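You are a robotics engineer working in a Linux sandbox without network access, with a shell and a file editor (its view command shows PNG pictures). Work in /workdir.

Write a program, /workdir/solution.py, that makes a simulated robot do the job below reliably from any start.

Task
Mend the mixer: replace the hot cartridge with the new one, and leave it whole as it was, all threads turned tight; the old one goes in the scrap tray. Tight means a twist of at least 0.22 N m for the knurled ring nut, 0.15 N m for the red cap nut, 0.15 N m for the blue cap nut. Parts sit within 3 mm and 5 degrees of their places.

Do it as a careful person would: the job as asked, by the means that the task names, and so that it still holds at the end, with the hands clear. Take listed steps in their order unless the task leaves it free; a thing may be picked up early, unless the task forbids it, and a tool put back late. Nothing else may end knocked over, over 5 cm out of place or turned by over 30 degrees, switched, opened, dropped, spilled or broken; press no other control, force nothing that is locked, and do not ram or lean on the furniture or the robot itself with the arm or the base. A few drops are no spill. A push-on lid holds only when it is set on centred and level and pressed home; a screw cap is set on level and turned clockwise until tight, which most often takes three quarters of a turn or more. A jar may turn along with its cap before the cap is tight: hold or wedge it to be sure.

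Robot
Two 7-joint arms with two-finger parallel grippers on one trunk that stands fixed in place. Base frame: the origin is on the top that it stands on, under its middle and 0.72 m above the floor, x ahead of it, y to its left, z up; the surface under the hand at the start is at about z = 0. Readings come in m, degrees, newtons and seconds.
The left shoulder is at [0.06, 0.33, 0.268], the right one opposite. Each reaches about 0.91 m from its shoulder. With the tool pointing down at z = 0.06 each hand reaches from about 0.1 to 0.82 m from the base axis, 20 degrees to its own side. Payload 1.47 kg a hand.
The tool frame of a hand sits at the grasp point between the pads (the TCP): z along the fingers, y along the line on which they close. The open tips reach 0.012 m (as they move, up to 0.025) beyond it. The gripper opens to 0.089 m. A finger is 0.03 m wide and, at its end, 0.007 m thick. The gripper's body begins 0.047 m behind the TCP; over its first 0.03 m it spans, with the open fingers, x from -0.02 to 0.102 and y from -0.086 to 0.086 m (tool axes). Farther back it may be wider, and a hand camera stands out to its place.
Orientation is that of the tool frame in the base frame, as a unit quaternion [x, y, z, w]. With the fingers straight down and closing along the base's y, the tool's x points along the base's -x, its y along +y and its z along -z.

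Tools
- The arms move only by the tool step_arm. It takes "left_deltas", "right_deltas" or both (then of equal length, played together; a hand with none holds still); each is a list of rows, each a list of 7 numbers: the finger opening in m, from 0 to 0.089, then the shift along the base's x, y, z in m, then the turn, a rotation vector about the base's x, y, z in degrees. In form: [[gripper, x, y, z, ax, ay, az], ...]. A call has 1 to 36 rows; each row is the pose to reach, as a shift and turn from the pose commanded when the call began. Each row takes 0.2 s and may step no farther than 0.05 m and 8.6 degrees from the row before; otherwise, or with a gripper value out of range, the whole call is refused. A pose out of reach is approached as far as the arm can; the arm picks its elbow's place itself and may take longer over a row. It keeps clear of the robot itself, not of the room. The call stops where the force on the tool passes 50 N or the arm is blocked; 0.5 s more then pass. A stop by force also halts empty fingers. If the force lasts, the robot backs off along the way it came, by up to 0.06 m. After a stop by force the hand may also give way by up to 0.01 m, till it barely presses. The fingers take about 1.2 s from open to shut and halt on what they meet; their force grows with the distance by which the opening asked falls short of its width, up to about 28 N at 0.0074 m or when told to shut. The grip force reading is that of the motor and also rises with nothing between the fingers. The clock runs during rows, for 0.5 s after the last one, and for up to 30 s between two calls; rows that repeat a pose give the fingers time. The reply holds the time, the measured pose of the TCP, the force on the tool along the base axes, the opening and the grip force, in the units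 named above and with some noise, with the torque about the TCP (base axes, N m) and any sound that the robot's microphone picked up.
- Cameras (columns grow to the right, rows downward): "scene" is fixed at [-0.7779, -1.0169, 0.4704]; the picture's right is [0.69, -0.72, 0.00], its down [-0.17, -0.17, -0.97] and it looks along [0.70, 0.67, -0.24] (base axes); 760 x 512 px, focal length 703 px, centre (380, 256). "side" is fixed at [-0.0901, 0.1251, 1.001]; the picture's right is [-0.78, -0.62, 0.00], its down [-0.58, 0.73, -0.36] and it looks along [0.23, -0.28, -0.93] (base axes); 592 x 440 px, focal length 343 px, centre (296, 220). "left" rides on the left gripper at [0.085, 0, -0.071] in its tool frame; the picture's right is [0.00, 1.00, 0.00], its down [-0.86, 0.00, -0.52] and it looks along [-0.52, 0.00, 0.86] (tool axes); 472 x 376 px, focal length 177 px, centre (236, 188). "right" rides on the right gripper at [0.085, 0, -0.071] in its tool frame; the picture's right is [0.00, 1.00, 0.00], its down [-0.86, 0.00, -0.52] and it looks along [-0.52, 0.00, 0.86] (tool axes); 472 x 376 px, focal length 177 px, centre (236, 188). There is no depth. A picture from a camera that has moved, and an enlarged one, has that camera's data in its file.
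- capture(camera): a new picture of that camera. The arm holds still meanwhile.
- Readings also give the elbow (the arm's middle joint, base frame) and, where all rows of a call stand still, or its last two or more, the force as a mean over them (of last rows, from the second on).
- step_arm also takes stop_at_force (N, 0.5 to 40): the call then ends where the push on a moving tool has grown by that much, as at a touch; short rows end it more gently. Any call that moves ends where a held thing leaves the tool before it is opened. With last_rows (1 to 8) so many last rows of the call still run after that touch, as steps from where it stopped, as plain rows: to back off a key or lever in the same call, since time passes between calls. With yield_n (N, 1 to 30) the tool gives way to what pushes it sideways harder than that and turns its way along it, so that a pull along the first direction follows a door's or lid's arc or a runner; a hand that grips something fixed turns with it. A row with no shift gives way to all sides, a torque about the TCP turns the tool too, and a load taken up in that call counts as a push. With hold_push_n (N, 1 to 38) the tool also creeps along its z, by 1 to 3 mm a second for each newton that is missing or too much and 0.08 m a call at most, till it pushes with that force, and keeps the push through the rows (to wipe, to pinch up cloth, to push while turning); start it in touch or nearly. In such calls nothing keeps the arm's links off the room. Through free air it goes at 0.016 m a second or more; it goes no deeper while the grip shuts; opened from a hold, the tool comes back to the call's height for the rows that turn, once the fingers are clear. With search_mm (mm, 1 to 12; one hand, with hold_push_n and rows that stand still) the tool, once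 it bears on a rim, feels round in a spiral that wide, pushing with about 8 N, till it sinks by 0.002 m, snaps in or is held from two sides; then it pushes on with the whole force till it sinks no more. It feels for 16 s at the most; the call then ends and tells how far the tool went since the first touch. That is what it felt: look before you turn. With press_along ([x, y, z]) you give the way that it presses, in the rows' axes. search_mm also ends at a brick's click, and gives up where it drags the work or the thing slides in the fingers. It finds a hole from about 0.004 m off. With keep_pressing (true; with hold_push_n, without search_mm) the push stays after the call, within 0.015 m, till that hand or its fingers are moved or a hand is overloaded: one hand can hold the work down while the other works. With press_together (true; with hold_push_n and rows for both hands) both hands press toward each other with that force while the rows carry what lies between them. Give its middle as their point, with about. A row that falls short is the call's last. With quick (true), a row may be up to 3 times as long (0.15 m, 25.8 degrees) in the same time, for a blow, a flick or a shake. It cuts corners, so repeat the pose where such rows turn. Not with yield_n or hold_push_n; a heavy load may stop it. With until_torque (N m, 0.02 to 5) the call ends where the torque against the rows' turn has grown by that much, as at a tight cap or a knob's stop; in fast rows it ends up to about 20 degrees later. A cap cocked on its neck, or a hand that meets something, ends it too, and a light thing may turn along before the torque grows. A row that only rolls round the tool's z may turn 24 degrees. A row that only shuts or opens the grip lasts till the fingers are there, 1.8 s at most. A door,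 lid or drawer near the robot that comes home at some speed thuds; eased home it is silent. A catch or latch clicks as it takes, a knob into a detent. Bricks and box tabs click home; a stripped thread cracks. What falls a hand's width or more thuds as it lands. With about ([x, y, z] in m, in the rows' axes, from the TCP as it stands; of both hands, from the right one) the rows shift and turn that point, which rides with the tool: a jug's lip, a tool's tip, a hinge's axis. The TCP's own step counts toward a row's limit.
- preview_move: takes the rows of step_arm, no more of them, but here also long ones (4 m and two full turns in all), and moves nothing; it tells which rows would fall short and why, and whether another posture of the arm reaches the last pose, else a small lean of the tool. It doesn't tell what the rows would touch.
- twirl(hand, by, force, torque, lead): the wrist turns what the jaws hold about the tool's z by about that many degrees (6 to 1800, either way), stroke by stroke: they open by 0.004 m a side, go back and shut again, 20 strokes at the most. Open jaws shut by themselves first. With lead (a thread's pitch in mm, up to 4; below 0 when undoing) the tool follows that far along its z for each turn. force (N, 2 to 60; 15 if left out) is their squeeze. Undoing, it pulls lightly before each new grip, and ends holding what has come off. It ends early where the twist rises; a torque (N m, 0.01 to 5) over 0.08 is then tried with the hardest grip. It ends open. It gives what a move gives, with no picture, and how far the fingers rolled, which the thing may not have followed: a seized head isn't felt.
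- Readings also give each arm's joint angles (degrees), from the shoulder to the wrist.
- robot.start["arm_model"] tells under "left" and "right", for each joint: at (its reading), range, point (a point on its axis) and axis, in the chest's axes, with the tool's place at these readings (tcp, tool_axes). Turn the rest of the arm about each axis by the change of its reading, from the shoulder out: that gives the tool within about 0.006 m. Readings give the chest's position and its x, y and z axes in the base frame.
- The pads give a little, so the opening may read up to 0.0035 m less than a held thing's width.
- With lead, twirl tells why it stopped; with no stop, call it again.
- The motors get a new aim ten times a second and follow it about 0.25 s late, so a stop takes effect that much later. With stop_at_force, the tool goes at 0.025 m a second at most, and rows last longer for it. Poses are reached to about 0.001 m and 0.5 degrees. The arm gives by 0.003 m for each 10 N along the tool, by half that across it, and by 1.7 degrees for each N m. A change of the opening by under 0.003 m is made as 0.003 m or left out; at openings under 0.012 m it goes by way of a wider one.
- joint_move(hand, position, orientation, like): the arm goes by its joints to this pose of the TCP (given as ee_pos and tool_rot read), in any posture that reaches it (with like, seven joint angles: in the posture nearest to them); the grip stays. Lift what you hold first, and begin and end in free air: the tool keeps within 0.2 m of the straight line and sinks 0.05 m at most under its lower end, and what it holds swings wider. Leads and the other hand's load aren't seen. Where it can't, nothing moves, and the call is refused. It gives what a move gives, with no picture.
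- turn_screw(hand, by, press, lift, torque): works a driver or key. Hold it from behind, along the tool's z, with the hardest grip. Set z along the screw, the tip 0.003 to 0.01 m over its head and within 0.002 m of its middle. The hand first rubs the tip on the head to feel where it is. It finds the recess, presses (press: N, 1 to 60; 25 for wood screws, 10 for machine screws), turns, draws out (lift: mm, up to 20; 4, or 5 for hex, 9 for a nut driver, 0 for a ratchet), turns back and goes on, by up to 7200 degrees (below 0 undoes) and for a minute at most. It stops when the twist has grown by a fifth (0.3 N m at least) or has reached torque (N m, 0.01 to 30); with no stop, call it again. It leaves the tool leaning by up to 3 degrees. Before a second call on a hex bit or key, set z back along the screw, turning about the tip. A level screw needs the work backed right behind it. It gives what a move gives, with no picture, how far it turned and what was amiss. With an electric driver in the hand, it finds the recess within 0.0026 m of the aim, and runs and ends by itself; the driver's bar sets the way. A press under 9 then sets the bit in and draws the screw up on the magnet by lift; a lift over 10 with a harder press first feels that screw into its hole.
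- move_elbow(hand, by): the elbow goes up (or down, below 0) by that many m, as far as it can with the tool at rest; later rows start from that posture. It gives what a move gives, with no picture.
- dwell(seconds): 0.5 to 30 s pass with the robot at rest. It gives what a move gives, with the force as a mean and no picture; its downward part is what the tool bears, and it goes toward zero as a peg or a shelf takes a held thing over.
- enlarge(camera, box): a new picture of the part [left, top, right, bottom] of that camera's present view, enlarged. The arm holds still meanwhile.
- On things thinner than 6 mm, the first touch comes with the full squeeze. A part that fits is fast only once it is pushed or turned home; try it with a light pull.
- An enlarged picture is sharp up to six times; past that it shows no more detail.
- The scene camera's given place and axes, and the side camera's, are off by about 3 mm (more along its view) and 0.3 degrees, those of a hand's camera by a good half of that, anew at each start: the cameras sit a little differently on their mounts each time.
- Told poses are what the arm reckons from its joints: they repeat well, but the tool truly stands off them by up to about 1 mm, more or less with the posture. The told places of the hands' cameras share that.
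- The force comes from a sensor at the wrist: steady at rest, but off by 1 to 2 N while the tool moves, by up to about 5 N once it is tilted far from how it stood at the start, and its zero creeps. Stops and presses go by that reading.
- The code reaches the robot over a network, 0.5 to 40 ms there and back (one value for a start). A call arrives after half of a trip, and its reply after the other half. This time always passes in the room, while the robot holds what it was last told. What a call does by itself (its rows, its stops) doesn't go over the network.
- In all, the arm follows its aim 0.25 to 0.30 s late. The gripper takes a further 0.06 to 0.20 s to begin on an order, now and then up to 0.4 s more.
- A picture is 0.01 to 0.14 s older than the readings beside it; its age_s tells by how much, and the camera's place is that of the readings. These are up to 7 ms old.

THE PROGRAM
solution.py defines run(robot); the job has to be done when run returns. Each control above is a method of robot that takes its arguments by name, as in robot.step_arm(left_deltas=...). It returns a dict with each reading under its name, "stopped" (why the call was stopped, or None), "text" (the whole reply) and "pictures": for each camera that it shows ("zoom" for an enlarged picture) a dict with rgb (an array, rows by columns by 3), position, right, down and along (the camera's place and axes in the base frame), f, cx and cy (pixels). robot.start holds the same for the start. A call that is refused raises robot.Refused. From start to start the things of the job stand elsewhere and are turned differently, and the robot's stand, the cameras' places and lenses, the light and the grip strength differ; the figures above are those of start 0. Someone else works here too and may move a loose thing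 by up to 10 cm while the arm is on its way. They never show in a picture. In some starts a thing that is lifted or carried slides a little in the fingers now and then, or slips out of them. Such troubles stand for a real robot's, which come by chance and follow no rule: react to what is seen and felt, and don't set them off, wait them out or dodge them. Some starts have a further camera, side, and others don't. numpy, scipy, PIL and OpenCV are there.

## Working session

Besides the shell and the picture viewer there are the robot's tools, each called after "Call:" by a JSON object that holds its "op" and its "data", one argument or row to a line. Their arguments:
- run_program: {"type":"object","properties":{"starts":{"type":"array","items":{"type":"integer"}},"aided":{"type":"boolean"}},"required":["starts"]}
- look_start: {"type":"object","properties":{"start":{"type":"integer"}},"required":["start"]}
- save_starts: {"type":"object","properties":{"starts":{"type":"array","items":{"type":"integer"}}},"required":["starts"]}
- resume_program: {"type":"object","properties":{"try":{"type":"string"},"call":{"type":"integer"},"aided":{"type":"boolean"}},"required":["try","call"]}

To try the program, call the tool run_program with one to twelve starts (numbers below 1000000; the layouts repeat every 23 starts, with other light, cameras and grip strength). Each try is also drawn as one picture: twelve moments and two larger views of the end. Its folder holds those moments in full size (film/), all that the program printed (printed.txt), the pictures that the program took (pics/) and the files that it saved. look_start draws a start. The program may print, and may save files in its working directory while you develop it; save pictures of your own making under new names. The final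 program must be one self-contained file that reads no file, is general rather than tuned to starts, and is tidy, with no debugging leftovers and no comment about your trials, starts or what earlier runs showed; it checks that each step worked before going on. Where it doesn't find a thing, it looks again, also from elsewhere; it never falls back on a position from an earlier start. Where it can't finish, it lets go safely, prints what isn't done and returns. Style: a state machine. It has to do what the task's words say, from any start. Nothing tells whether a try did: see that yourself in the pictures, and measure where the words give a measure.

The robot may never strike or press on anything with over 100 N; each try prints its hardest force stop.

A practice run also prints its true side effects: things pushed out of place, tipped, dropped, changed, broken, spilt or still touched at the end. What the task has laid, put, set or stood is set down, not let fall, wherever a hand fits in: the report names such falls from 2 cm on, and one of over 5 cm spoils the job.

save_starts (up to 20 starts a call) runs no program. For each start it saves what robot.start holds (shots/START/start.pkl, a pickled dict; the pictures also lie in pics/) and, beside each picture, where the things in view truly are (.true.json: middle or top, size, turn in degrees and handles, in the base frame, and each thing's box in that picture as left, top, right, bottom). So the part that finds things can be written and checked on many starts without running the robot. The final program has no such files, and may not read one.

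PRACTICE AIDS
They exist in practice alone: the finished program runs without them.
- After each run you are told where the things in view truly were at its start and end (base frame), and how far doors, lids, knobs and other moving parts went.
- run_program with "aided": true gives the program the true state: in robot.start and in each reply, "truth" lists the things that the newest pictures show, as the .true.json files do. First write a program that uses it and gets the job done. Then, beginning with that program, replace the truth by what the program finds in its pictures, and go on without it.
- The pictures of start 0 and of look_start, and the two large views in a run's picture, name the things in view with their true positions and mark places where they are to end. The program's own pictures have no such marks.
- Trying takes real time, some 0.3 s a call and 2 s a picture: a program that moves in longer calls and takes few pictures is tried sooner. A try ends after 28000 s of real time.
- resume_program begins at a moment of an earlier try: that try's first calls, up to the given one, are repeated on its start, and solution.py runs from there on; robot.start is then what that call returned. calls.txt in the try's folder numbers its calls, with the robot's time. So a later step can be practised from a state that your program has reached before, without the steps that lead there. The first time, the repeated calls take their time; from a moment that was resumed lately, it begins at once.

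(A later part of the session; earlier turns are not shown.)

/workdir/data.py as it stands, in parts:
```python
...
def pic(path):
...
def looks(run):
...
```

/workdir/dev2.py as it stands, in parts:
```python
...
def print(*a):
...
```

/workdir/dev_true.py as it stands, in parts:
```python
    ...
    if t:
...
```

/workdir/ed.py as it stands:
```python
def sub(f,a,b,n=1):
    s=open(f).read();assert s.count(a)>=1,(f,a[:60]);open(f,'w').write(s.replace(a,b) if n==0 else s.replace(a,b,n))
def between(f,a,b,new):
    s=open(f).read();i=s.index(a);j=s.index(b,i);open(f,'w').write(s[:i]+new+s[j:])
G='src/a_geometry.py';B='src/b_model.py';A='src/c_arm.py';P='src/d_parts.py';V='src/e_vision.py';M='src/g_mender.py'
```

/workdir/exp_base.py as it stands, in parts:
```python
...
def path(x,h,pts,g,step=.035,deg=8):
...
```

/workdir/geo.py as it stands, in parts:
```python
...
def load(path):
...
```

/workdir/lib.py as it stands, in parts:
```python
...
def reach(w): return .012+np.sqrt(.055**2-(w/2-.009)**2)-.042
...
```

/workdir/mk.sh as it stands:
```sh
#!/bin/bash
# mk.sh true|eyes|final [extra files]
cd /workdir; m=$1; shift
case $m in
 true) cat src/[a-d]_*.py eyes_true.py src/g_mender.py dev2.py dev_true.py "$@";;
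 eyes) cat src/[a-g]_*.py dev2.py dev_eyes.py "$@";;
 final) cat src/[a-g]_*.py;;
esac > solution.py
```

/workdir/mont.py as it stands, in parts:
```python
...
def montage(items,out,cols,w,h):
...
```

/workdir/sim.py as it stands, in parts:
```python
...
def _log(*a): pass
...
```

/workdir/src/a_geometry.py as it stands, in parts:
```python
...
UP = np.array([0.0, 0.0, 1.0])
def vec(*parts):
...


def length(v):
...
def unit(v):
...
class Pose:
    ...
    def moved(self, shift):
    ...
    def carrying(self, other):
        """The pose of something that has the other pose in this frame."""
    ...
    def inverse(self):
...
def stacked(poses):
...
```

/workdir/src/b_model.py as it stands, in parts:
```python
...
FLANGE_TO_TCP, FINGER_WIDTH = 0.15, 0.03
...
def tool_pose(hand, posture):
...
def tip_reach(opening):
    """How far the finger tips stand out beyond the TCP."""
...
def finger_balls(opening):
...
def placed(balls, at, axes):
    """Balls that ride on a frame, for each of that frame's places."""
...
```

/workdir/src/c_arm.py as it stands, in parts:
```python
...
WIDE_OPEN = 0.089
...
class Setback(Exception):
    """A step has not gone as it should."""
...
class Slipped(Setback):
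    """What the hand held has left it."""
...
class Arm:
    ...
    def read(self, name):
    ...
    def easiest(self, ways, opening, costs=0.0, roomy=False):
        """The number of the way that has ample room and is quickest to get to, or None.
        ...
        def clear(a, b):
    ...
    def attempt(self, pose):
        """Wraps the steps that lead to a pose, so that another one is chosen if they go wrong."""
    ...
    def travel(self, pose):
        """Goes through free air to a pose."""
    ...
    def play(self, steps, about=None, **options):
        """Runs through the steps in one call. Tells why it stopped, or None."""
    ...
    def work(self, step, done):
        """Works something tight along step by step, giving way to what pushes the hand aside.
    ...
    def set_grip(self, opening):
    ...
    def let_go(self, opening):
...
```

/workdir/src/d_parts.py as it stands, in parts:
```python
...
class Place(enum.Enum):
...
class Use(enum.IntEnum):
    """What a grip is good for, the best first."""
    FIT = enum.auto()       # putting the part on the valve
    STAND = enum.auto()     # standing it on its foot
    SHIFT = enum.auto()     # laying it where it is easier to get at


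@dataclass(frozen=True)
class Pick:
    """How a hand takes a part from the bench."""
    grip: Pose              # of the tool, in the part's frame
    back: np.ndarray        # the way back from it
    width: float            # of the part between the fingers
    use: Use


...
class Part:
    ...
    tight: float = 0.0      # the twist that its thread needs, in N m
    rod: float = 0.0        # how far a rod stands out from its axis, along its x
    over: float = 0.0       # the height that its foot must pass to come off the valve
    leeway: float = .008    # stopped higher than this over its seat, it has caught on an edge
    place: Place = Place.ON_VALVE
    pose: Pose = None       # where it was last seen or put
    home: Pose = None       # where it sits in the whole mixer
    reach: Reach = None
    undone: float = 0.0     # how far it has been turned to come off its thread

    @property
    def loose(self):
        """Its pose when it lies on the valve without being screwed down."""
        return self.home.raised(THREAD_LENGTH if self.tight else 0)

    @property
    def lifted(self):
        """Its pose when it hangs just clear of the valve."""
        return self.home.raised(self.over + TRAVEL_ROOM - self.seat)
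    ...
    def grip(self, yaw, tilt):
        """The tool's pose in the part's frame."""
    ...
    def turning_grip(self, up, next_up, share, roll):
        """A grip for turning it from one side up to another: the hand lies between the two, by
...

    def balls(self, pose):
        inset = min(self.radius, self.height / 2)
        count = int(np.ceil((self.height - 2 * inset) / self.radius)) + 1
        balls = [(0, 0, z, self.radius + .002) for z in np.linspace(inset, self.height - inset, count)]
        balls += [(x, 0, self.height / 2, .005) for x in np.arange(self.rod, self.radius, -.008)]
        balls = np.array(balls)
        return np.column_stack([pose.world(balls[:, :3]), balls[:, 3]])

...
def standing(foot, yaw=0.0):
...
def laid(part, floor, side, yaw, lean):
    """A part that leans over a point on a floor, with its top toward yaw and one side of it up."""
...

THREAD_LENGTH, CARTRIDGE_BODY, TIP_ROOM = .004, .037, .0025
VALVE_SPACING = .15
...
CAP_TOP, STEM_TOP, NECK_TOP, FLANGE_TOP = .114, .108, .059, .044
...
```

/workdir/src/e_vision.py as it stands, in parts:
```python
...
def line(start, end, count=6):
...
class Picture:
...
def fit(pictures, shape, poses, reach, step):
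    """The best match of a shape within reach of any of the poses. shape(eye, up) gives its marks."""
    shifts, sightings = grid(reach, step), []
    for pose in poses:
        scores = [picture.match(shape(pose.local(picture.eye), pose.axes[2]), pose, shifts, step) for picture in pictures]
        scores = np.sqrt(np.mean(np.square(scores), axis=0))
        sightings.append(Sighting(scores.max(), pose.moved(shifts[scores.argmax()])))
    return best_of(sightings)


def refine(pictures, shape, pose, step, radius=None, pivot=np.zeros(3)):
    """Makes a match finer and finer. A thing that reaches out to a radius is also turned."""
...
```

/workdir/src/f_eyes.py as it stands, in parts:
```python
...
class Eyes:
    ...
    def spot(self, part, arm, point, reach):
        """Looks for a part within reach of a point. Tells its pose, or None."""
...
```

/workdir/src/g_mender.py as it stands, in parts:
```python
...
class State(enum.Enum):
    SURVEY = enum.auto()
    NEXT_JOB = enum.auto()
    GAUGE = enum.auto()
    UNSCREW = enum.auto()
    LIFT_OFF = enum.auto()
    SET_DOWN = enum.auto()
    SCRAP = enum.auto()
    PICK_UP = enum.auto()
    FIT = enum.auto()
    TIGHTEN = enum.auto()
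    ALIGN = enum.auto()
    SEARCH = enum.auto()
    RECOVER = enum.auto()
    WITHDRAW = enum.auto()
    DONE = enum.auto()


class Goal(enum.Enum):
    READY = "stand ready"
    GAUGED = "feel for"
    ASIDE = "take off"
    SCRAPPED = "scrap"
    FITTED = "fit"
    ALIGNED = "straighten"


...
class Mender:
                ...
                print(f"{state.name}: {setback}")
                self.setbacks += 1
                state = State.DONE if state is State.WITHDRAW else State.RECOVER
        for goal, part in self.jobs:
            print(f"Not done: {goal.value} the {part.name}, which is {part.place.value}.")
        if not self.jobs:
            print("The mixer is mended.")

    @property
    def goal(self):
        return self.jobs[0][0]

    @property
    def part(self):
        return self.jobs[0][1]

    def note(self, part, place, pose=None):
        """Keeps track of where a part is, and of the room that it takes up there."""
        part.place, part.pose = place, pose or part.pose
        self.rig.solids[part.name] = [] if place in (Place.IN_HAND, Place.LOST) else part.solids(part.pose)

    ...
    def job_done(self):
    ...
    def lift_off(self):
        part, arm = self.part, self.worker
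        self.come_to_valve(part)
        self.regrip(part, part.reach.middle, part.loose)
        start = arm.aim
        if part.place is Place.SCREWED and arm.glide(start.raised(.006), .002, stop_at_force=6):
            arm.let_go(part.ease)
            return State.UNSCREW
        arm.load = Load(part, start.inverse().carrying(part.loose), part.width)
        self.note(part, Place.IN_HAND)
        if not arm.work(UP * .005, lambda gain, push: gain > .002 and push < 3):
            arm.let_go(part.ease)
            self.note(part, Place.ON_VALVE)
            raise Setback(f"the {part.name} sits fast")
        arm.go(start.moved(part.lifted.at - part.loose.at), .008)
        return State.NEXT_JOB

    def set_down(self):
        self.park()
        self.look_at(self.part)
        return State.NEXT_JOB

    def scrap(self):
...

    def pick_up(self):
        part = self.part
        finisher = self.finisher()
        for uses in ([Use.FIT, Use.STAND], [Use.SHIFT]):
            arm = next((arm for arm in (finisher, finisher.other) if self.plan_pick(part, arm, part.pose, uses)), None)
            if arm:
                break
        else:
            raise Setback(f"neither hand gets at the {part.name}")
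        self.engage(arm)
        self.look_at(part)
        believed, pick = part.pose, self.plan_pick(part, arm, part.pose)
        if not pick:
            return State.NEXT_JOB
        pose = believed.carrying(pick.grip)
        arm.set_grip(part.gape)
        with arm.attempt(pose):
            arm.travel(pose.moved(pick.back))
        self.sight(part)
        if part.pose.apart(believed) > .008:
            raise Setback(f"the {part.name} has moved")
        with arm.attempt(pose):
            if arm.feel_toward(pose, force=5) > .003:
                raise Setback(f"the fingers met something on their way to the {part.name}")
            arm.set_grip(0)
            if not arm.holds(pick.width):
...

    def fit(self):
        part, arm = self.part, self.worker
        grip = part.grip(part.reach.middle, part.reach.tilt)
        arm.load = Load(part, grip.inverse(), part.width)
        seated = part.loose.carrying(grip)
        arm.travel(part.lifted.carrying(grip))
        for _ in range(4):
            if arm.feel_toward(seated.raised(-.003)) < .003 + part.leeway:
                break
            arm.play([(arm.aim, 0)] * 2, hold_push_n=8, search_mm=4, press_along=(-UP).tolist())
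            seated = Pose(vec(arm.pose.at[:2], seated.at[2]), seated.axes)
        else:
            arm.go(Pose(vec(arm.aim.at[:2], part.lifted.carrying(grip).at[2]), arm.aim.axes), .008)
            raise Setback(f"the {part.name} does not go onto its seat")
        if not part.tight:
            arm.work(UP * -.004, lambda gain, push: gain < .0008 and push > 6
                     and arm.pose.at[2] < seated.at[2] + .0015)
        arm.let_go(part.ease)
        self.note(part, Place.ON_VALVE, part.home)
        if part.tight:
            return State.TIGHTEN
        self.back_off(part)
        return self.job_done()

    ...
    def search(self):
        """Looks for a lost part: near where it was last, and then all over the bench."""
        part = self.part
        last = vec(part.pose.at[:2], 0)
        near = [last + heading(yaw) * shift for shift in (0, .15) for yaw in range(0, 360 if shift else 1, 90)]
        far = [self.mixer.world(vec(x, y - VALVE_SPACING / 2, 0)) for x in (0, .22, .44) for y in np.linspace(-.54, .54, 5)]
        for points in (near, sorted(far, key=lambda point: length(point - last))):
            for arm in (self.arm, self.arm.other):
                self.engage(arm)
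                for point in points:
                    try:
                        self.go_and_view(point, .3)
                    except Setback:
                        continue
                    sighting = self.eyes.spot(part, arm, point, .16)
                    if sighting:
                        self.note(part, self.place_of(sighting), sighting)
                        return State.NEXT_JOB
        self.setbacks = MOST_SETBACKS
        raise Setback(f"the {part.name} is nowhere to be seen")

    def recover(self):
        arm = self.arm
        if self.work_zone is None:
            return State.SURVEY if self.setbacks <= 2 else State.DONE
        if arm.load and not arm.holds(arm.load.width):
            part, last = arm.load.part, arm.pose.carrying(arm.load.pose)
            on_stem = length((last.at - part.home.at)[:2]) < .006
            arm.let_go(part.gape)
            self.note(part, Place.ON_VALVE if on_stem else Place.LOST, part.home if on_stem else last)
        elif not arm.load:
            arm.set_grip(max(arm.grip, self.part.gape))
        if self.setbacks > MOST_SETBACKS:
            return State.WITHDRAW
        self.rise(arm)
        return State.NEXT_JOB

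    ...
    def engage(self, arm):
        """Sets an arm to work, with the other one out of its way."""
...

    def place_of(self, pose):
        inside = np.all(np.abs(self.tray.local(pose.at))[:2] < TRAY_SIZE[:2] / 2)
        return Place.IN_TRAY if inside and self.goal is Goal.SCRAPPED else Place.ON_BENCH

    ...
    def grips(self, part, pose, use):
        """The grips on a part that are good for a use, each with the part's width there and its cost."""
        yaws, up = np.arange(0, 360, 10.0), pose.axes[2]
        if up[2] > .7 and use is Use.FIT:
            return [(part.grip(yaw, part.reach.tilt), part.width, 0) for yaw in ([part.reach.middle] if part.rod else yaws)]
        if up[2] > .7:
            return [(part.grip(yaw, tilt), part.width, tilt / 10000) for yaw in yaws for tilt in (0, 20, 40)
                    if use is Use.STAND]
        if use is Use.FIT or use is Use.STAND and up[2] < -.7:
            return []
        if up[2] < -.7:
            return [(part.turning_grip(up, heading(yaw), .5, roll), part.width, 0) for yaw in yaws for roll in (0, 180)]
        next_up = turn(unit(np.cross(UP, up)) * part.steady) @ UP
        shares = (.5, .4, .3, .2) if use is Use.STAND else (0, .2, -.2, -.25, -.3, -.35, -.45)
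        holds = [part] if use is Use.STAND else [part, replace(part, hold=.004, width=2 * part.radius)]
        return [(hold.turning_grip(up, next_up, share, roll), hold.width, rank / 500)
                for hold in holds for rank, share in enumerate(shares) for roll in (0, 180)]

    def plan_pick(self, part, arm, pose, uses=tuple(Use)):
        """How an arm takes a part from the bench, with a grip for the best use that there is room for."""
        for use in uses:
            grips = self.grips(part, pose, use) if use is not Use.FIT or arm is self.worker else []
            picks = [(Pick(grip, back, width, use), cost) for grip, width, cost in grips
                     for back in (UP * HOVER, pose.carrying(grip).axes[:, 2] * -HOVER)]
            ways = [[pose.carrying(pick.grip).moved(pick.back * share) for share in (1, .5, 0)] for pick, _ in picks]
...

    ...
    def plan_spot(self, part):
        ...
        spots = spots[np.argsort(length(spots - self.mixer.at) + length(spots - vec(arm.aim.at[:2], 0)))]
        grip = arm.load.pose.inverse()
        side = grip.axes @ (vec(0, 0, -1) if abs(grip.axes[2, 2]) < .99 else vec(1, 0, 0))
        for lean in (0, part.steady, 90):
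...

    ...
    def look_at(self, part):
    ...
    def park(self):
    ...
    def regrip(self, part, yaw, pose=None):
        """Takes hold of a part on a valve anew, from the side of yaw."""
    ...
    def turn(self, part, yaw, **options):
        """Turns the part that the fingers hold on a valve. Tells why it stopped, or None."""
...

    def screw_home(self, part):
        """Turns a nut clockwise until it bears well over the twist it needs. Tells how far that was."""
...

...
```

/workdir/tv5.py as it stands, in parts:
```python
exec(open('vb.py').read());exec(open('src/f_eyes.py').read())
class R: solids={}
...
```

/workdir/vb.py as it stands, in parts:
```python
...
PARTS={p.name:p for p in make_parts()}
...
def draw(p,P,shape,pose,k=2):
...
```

```bash
cd /workdir && grep -E '^  #(29|31) ' runs/029_start55/log.txt | cut -c1-500; cat mont.py; python3 - <<'E'
import cv2,numpy as np
fs=['008_right','012_zoom','011_zoom','010_zoom','013_zoom']
import os
ims=[cv2.resize(cv2.imread(f'runs/029_start51/pics/{f}.png'),(400,320)) for f in fs if os.path.exists(f'runs/029_start51/pics/{f}.png')]
cv2.imwrite('v/a.png',np.hstack(ims))
E
```

```text
  #29 joint r t=40.2 p=[0.1854, 0.2491, 0.0818] F=[0.0, 0.4, 0.0] Mz=0.0 o=0.0341 g=0.1 q=[78, 64, 1, 42, -1, 102, -1]   
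  #31 step_13 r t=43.0 p=[0.1855, 0.2484, 0.0552] F=[0.2, 0.5, 0.1] Mz=-0.01 o=0.0341 g=0.1 q=[78, 64, 1, 44, -1, 98, -1] {'stop_a': 5}  
import sys,numpy as np
from PIL import Image,ImageDraw
def montage(items,out,cols,w,h):
    rows=(len(items)+cols-1)//cols
    M=Image.new('RGB',(cols*w,rows*h))
    for k,(im,l) in enumerate(items):
        if isinstance(im,str): im=Image.open(im).convert('RGB')
        elif isinstance(im,np.ndarray): im=Image.fromarray(im)
        s=min(w/im.width,h/im.height)
        im=im.resize((int(im.width*s),int(im.height*s)),Image.LANCZOS)
        ImageDraw.Draw(im).text((3,3),str(l),fill=(255,255,0))
        M.paste(im,((k%cols)*w,(k//cols)*h))
    M.save(out)
if __name__=='__main__':
    out,cols,w,h=sys.argv[1],int(sys.argv[2]),int(sys.argv[3]),int(sys.argv[4])
    montage([(f,f[-28:]) for f in sys.argv[5:]],out,cols,w,h)
```

View /workdir/v/a.png

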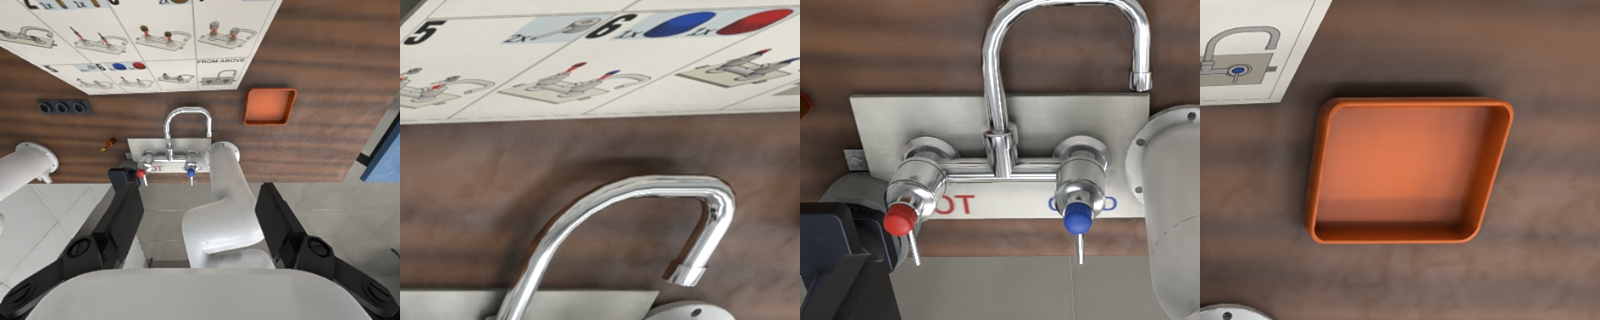

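```bash
cd /workdir && cat data.py && cat > vr.py <<'E'
# replay helper for runs made with dev_eyes.py
exec(open('vb.py').read())
def records(run):
    L=[json.loads(l) for l in open(f'runs/{run}/looks.jsonl')]
    fs=sorted(glob.glob(f'runs/{run}/pics/*_zoom.png'),key=lambda f:int(os.path.basename(f).split('_')[0]))
    Z=[l for l in L if l['zoom']]
    assert len(fs)>=len(Z),(len(fs),len(Z))
    for l,f in zip(Z,fs): l['file']=f
    return Z
def picture(l):
    p=pic(l['file']);return p,Picture(p,l['grey'],np.array(l['offset']))
E
cat > t7.py <<'E'
exec(open('vr.py').read())
ims=[]
for run,y in(('029_start51',-.45),('029_start49',-.15)):
    Z=records(run);ps=[picture(l) for l in Z[2:4]];print([l['file'] for l in Z[2:4]])
    for dx in (0,.008):
        pose=standing(vec(.235+dx,y,0))
        s=refine([P for _,P in ps],tray_shape,pose,.002,.085);print(s.score,s.pose.at,[fit([P],tray_shape,[s.pose],.001,.001).score for _,P in ps])
        ims.append((draw(*ps[1],tray_shape,s.pose),'%.2f'%s.score))
montage(ims,'v/a.png',4,400,320)
E
python3 t7.py
```

```text
import json,glob,os,numpy as np
from PIL import Image
def pic(path):
    p=json.load(open(path.replace('.png','.json')));p['rgb']=np.array(Image.open(path).convert('RGB'));p['path']=path;return p
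def looks(run):
    files=[f for f in sorted(glob.glob(f'{run}/pics/*.png'),key=lambda f:int(os.path.basename(f).split('_')[0])) if not os.path.basename(f).startswith('000')]
    out=[];i=0
    for l in open(f'{run}/looks.jsonl'):
        r=json.loads(l);assert r['cam'] in files[i],(r['cam'],files[i]);r['full']=files[i];i+=1
        if r.get('zoom'): r['zoom']=files[i];i+=1
        r['run']=run;out.append(r)
    return out
RUNS=sorted(glob.glob('runs/02[45]_*'))
['runs/029_start51/pics/011_zoom.png', 'runs/029_start51/pics/013_zoom.png']
0.47812948 [ 0.238 -0.446  0.   ] [np.float32(0.009999999), np.float32(0.67610115)]
0.47812948 [ 0.238 -0.446  0.   ] [np.float32(0.009999999), np.float32(0.67610115)]
['runs/029_start49/pics/011_zoom.png', 'runs/029_start49/pics/012_zoom.png']
0.58638006 [ 0.238 -0.148  0.   ] [np.float32(0.63613975), np.float32(0.55894923)]
0.5994 [ 0.24  -0.149  0.   ] [np.float32(0.5633113), np.float32(0.6366024)]
```

View /workdir/v/a.png

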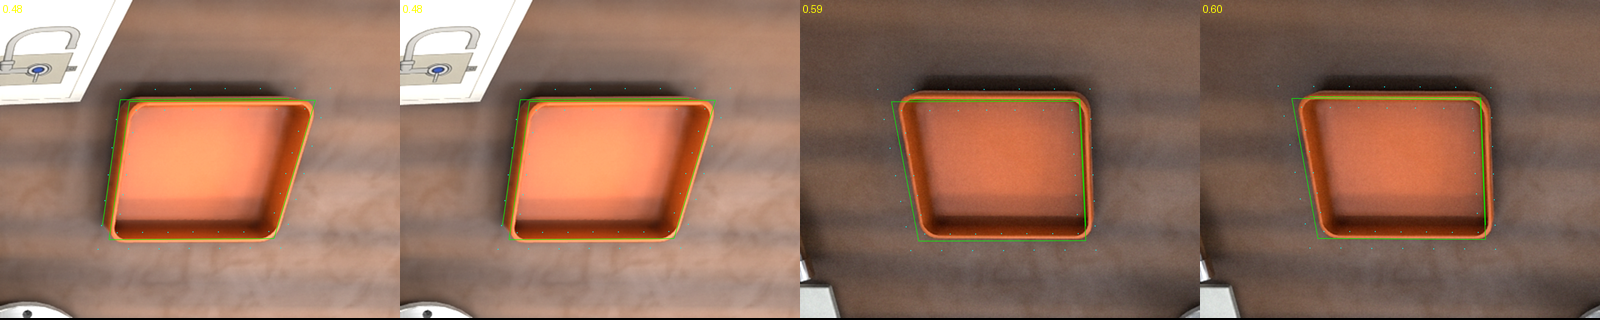

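```bash
cd /workdir && for f in $(grep -l 'slipped' runs/*/log.txt); do echo == $f; grep -B4 -A1 'slipped' $f | sed -E "s/ q=\[[^]]*\]//; s/ +/ /g" | cut -c1-150; grep -A14 'slipped' $f | grep -E 'E (spot|locate)|TRUE' | head -1 | cut -c1-200; done
```

```text
== runs/025_start2/log.txt
 #376 step_1 r t=772.1 p=[0.4127, -0.1803, 0.0774] F=[0.8, 0.3, 0.0] Mz=0.06 o=0.042 g=0.0 
 #377 step_13 r t=775.3 p=[0.4182, -0.1609, 0.0321] F=[0.5, 0.3, 0.1] Mz=0.05 o=0.042 g=0.1 {'stop_a': 5} 
 #378 step_1 r t=776.7 p=[0.4182, -0.1609, 0.0319] F=[0.6, 0.4, -0.1] Mz=0.07 o=0.0276 g=28.0 
 #379 step_6 r t=778.1 p=[0.4138, -0.1763, 0.0677] F=[0.3, 0.2, -0.1] Mz=0.04 o=0.0 g=19.2 stopped in row 5 (right hand): the held thing left the tool
!! PICK_UP: the lever slipped from the fingers
@ recover lever call 379 t=778.1 cpu=31
== runs/029_start50/log.txt
 #268 step_1 r t=567.2 p=[0.2501, -0.2995, 0.0318] F=[0.2, 0.8, -0.5] Mz=0.03 o=0.0377 g=26.4 
 #269 step_5 r t=568.8 p=[0.2494, -0.2994, 0.0821] F=[0.2, 0.6, -2.1] Mz=0.02 o=0.0377 g=27.2 
@ fit ring nut call 269 t=568.8 cpu=29
 #270 joint r t=571.1 p=[0.3211, -0.1833, 0.1296] F=[0.1, 0.5, -1.0] Mz=0.01 o=0.0 g=14.6 stopped (right hand): the held thing left the tool; the comm
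!! FIT: the ring nut slipped from the fingers
@ recover ring nut call 270 t=571.1 cpu=29
   E locate ring nut [ 0.3431 -0.2411  0.019 ] x160.8 z[0.99 0.17 0.  ] score 0.72 TRUE [0.357, -0.239, 0.019] yaw 99.0 tilt 90 err [-1.  0.  0.]
```

```bash
cd /workdir && cat > t7.py <<'E'
from ed import *
F='src/f_eyes.py'
sub(V,"        scores = np.sqrt(np.mean(np.square(scores), axis=0))\n","        scores = np.linalg.norm(scores, ord=4, axis=0)\n")
# picks carry their own opening
sub(P,'''    width: float            # of the part between the fingers
    use: Use
''','''    width: float            # of the part between the fingers
    use: Use
''')
sub(P,'''    @property
    def gape(self):
        """The opening with which the fingers pass round it."""
        return 2 * self.radius + .014
''','''    def gape(self, width=0.0):
        """The opening with which the fingers pass round it, to hold it where it has some width."""
        return min(max(2 * self.radius, width) + .014, WIDE_OPEN)
''')
sub(P,'''    def balls(self, pose):
        inset''','''    def end_grip(self, up, tilt, roll):
        """A grip on both its ends, for when it lies with one side up."""
        back = turn(UP * tilt) @ up
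        axes = np.column_stack([np.cross(back, UP), UP, -back]) @ turn(UP * roll)
        tips = UP * self.height / 2 - back * (self.radius - TIP_ROOM - FINGER_WIDTH / 2 * abs(up @ axes[:, 0]))
        return Pose(tips + back * tip_reach(self.height), axes)

    def balls(self, pose):
        inset''')
sub(P,"    undone: float = 0.0     # how far it has been turned to come off its thread\n","    undone: float = 0.0     # how far it has been turned to come off its thread\n    proud: float = 0.0      # how far over its seat it may have stuck after a slip\n")
sub(P,"THREAD_LENGTH if self.tight else 0)","THREAD_LENGTH if self.tight else self.proud)")
sub(P,"THREAD_LENGTH, CARTRIDGE_BODY, TIP_ROOM = .004, .037, .0025","THREAD_LENGTH, CARTRIDGE_BODY, SEAL_DEPTH, TIP_ROOM = .004, .037, .022, .0025")
sub(M,'''    SCRAPPED = "scrap"
''','''    SCRAPPED = "scrap"
    MOVED = "clear away"
''')
sub(M,'''        self.regrip(part, part.reach.middle, part.loose)
        start = arm.aim
''','''        self.regrip(part, part.reach.middle, part.loose)
        if part.proud:
            self.press_home(part)
            arm.let_go(part.ease)
            part.proud = 0.0
            self.note(part, Place.ON_VALVE, part.home)
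            return State.LIFT_OFF
        start = arm.aim
''')
sub(M,'''        if not part.tight:
            arm.work(UP * -.004, lambda gain, push: gain < .0008 and push > 6
                     and arm.pose.at[2] < seated.at[2] + .0015)
''','''        if not part.tight:
            self.press_home(part)
''')
sub(M,'''    def screw_home(self, part):''','''    def press_home(self, part):
        """Pushes the part that the fingers hold on a valve down, till it goes no farther."""
        arm, level = self.worker, part.home.carrying(part.grip(0, part.reach.tilt)).at[2] + .0015
        arm.work(UP * -.004, lambda gain, push: gain < .0008 and push > 6 and arm.pose.at[2] < level)

    def screw_home(self, part):''')
sub(M,'''        self.park()
        self.look_at(self.part)
        return State.NEXT_JOB
''','''        part = self.part
        self.park()
        self.look_at(part)
        return self.job_done() if self.goal is Goal.MOVED else State.NEXT_JOB
''')
between(M,"    def pick_up(self):","        self.engage(arm)\n        self.look_at(part)",'''    def pick_up(self):
        part = self.part
        arm = self.picker(part)
        if not arm:
            return State.MAKE_ROOM
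''')
sub(M,"        arm.set_grip(part.gape)\n        with arm.attempt(pose):\n            arm.travel(pose.moved(pick.back))","        arm.set_grip(part.gape(pick.width))\n        with arm.attempt(pose):\n            arm.travel(pose.moved(pick.back))")
sub(M,'''    def fit(self):
''','''    def make_room(self):
        """Has a neighbour that keeps the hands from a part cleared away."""
        part = self.part
        for other in self.neighbours(part):
            solids = self.rig.solids.pop(other.name)
            helps = self.picker(part)
            self.rig.solids[other.name] = solids
            if helps and self.picker(other):
                self.jobs.insert(0, (Goal.MOVED, other))
                return State.NEXT_JOB
        for arm in self.rig.arms.values():
            arm.shunned.clear()
        self.note(part, Place.LOST)
        raise Setback(f"neither hand gets at the {part.name}")

    def fit(self):
''')
sub(M,"    PICK_UP = enum.auto()\n","    PICK_UP = enum.auto()\n    MAKE_ROOM = enum.auto()\n")
sub(M,'''                        self.note(part, self.place_of(sighting), sighting)
                        return State.NEXT_JOB
''','''                        self.note(part, self.place_of(sighting), sighting)
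                        for other in self.neighbours(part):
                            self.note(other, other.place, self.eyes.spot(other, arm, other.pose.at, .08))
                        return State.NEXT_JOB
''')
sub(M,'''            on_stem = length((last.at - part.home.at)[:2]) < .006
            arm.let_go(part.gape)
            self.note(part, Place.ON_VALVE if on_stem else Place.LOST, part.home if on_stem else last)
        elif not arm.load:
            arm.set_grip(max(arm.grip, self.part.gape))
''','''            arm.let_go(part.gape(arm.load.width))
            self.note(part, Place.LOST, last)
            if length((last.at - part.home.at)[:2]) < .006:
                part.proud = SEAL_DEPTH if part.over == NECK_TOP else 0.0
                self.note(part, Place.ON_VALVE, part.loose)
        elif not arm.load:
            arm.set_grip(max(arm.grip, self.part.gape()))
''')
sub(M,'''    def place_of(self, pose):''','''    def picker(self, part):
        """The arm that takes a part from the bench, or None."""
        finisher = self.finisher()
        return next((arm for uses in ([Use.FIT, Use.STAND], [Use.SHIFT]) for arm in (finisher, finisher.other)
                     if self.plan_pick(part, arm, part.pose, uses)), None)

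    def neighbours(self, part):
        """The other parts that lie on the bench near a part, the nearest first."""
        others = {length(other.pose.at - part.pose.at): other for other in self.parts
                  if other is not part and other.place is Place.ON_BENCH}
        return [others[distance] for distance in sorted(others) if distance < .15]

    def place_of(self, pose):''')
sub(M,'''        return [(hold.turning_grip(up, next_up, share, roll), hold.width, rank / 500)
                for hold in holds for rank, share in enumerate(shares) for roll in (0, 180)]
''','''        ends = [(part.end_grip(up, tilt, roll), part.height, .02) for tilt in (0, -25, 25) for roll in (0, 180)]
        return [(hold.turning_grip(up, next_up, share, roll), hold.width, rank / 500) for hold in holds
                for rank, share in enumerate(shares) for roll in (0, 180)] + ends * (use is Use.SHIFT)
''')
E
python3 t7.py; grep -n 'gape' src/*.py; grep -n 'def finger_balls' -A32 src/b_model.py; grep -n 'def grip_pose' -B12 -A22 src/*.py | cut -d- -f3- | head -60
```

```text
src/d_parts.py:71:    def gape(self, width=0.0):
src/g_mender.py:242:        arm.set_grip(part.gape(pick.width))
src/g_mender.py:358:            arm.let_go(part.gape(arm.load.width))
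src/g_mender.py:364:            arm.set_grip(max(arm.grip, self.part.gape()))
src/g_mender.py:461:            best = arm.easiest(ways, part.gape, costs=np.array([cost for _, cost in picks])) if picks else None
src/g_mender.py:503:            if tool.axes[2, 2] > -.25 or placed(finger_balls(part.gape), *stacked([tool]))[0, :, 2].min() < .0045:
src/g_mender.py:509:                best = arm.easiest(ways, part.gape, roomy=True) if ways else None
src/g_mender.py:557:        arm.let_go(part.gape)
103:def finger_balls(opening):
104-    tip, half = tip_reach(opening), opening / 2
105-    balls = []
106-    for side in (-1, 1):
107-        for x in np.linspace(-.0125, .0125, 5):
108-            balls += [(x, side * (half + .0035), tip - back, .0035) for back in (.0035, .009)]
109-        for x in (-.01, 0, .01):
110-            balls += [(x, side * (half + .007), tip - back, .007) for back in (.017, .028, .04)]
111-    return np.array(balls)
112-
113-
114-def palm_balls(opening):
115-    tip, half = tip_reach(opening), opening / 2
116-    knuckle = vec(0, half + .036, tip - .075)
117-    balls = [(.091, 0, -.085, .019), (.072, 0, -.1, .013), (.05, 0, -.118, .013)]
118-    balls += [(-.045, y, z, .014) for y in (-.012, .012) for z in (-.09, -.11)]
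119-    for side in (-1, 1):
120-        for start in (vec(0, half + .016, tip - .045), vec(0, .035, -.09)):
121-            balls += [vec(point * (1, side, 1), .011) for point in np.linspace(start, knuckle, 4)]
122-        for z, thick, wide in ((-.06, .016, .038), (-.085, .018, .037), (-.11, .021, .034), (-.137, .023, .03)):
123-            balls += [(x * thick, side * y * wide, z, .014) for x, y in ((1, .3), (.6, 1), (-.6, 1), (-1, .3))]
124-    return np.array(balls)
125-
126-
127-def placed(balls, at, axes):
128-    """Balls that ride on a frame, for each of that frame's places."""
129-    centres = at[:, None, :] + balls[:, :3] @ axes.transpose(0, 2, 1)
130-    return np.concatenate([centres, np.broadcast_to(balls[:, 3:], centres.shape[:2] + (1,))], axis=2)
131-
132-
133-def arm_balls(hand, frames, joints):
134-    mirror = vec(1, SIDE[hand], 1, 1)
135-    return np.concatenate([placed(np.array(LINK_BALLS[j]) * mirror, *frames[j]) for j in joints], axis=1)
        step = np.degrees(step * ease)
        wanted = postures + step / np.maximum(1, np.abs(step).max(axis=1, keepdims=True) / 15)
        postures = np.clip(wanted, JOINT_LOW, JOINT_HIGH)
        ease[wanted != postures] *= .5
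    return postures, length(miss) < 2e-4


def tip_reach(opening):
    """How far the finger tips stand out beyond the TCP."""
    return np.sqrt(.055 ** 2 - (opening / 2 - .009) ** 2) - .030


src/b_model.py:90:def grip_pose(point, yaw, tilt, width, shift=0.0):
    """The pose in which the edge of the finger tips, shift from its middle, lies at the point."""
    axes = attitude(yaw, tilt)
    return Pose(point - axes @ vec(shift, 0, tip_reach(width)), axes)


def view_pose(point, yaw, slant, distance):
    """A pose from which the hand's camera sees a point from the side of yaw, slant off the upright."""
    axes = attitude(yaw, max(0, slant - 30))
    camera = point + distance * (heading(yaw) * np.sin(np.radians(slant)) + UP * np.cos(np.radians(slant)))
    return Pose(camera - axes @ CAMERA_MOUNT, axes)


def finger_balls(opening):
    tip, half = tip_reach(opening), opening / 2
    balls = []
    for side in (-1, 1):
        for x in np.linspace(-.0125, .0125, 5):
            balls += [(x, side * (half + .0035), tip - back, .0035) for back in (.0035, .009)]
        for x in (-.01, 0, .01):
            balls += [(x, side * (half + .007), tip - back, .007) for back in (.017, .028, .04)]
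    return np.array(balls)
```

```bash
cd /workdir && cat > t7.py <<'E'
from ed import *
sub(P,'''    SHIFT = enum.auto()     # laying it where it is easier to get at
''','''    SHIFT = enum.auto()     # laying it where it is easier to get at
    FREE = enum.auto()      # the same, holding it by its ends
''')
between(M,"        ends = [(part.end_grip","\n    def plan_pick",'''        return [(hold.turning_grip(up, next_up, share, roll), hold.width, rank / 500)
                for hold in holds for rank, share in enumerate(shares) for roll in (0, 180)]
''')
sub(M,'''        if use is Use.FIT or use is Use.STAND and up[2] < -.7:
            return []
''','''        if use is Use.FIT or use is not Use.SHIFT and up[2] < -.7:
            return []
''')
sub(M,'''        next_up = turn(unit(np.cross(UP, up))''','''        if use is Use.FREE:
            return [(part.end_grip(up, tilt, roll), part.height, 0) for tilt in (0, -25, 25) for roll in (0, 180)]
        next_up = turn(unit(np.cross(UP, up))''')
sub(M,"([Use.FIT, Use.STAND], [Use.SHIFT])","([Use.FIT, Use.STAND], [Use.SHIFT, Use.FREE])")
sub(M,'''            best = arm.easiest(ways, part.gape, costs=np.array([cost for _, cost in picks])) if picks else None
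''','''            costs = np.array([cost for _, cost in picks])
            best = arm.easiest(ways, part.gape(grips[0][1]), costs) if picks else None
''')
sub(M,"        grip = arm.load.pose.inverse()\n        side = grip.axes @","        grip, gape = arm.load.pose.inverse(), part.gape(arm.load.width)\n        side = grip.axes @")
sub(M,"placed(finger_balls(part.gape), *stacked","placed(finger_balls(gape), *stacked")
sub(M,"arm.easiest(ways, part.gape, roomy=True)","arm.easiest(ways, gape, roomy=True)")
sub(M,'''        arm.let_go(part.gape)

    def park''','''        arm.let_go(part.gape(arm.load.width))

    def park''')
E
python3 t7.py; cat > dev_drop.py <<'E'


# dev only: lets parts fall on purpose, to practise the recovery
_RNG=[None];_PLAN={}
def _due(arm):
    if not arm.load: return None
    if _RNG[0] is None: _RNG[0]=np.random.default_rng(int(arm.rig.robot.start['pictures']['scene']['rgb'].sum()))
    key=id(arm.load) if _PLAN.get('part') is not arm.load.part or _PLAN.get('load') is not arm.load else None
    if key: _PLAN.update(part=arm.load.part,load=arm.load,left=int(_RNG[0].integers(0,3)) if _RNG[0].random()<P_DROP else 99)
    _PLAN['left']-=1
    return _RNG[0].uniform(.1,.9) if _PLAN['left']==-1 else None
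def _drop(arm,pose,share,stride):
    poses=arm.line(arm.aim,pose,stride);k=int(len(poses)*share);load=arm.load
    _log(f'!! DROP {load.part.name} at {poses[k].at} stride {stride}')
    poses=(poses+poses[-1:]*4)[:k+4];arm.load=None
    arm.play([(p,0 if i<k else load.width+.02) for i,p in enumerate(poses)]);arm.set_grip(0);arm.load=load;arm.aim=arm.pose
    raise Slipped(f'the {load.part.name} slipped from the fingers')
_go=Arm.go;_swing=Arm.swing
def _g(self,pose,stride=.025):
    s=_due(self)
    if s: _drop(self,pose,s,stride)
    return _go(self,pose,stride)
def _s(self,posture):
    s=_due(self)
    if s: _drop(self,tool_pose(self.hand,posture),s,.04)
    return _swing(self,posture)
Arm.go=_g;Arm.swing=_s
P_DROP=.4
E
grep -n 'gape' src/*.py | grep -v 'gape(' ; ./mk.sh eyes dev_drop.py && python3 -c "import solution"; cat > t7.py <<'E'
exec(open('vb.py').read())
for n in('ring nut','new cartridge','red cap nut'):
    p=PARTS[n];pose=laid(p,vec(0,0,0),vec(1,0,0),0,90);up=pose.axes[2]
    for t in(0,25):
        T=pose.carrying(p.end_grip(up,t,0));b=placed(finger_balls(p.height),*stacked([T]))[0]
        print(n,t,T.at,T.axes[:,2],T.axes[:,1],np.linalg.det(T.axes),(b[:,2]-b[:,3]).min())
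E
python3 t7.py
```

```text
src/g_mender.py:505:            if tool.axes[2, 2] > -.25 or placed(finger_balls(gape), *stacked([tool]))[0, :, 2].min() < .0045:
src/g_mender.py:511:                best = arm.easiest(ways, gape, roomy=True) if ways else None
ring nut 0 [ 0.    -0.     0.027] [ 0.  0. -1.] [1. 0. 0.] 1.0 0.0024999999999999983
ring nut 25 [ 0.    -0.006  0.032] [-0.     0.423 -0.906] [1. 0. 0.] 1.0000000000000002 0.004180603820157138
new cartridge 0 [0.    0.    0.019] [ 0.  0. -1.] [1. 0. 0.] 1.0 0.0025
new cartridge 25 [ 0.    -0.006  0.024] [-0.     0.423 -0.906] [1. 0. 0.] 1.0000000000000002 0.0033373739034869908
red cap nut 0 [ 0.    -0.     0.027] [ 0.  0. -1.] [1. 0. 0.] 1.0 0.0024999999999999983
red cap nut 25 [ 0.    -0.009  0.032] [-0.     0.423 -0.906] [1. 0. 0.] 1.0000000000000002 0.0035247583294136897
```

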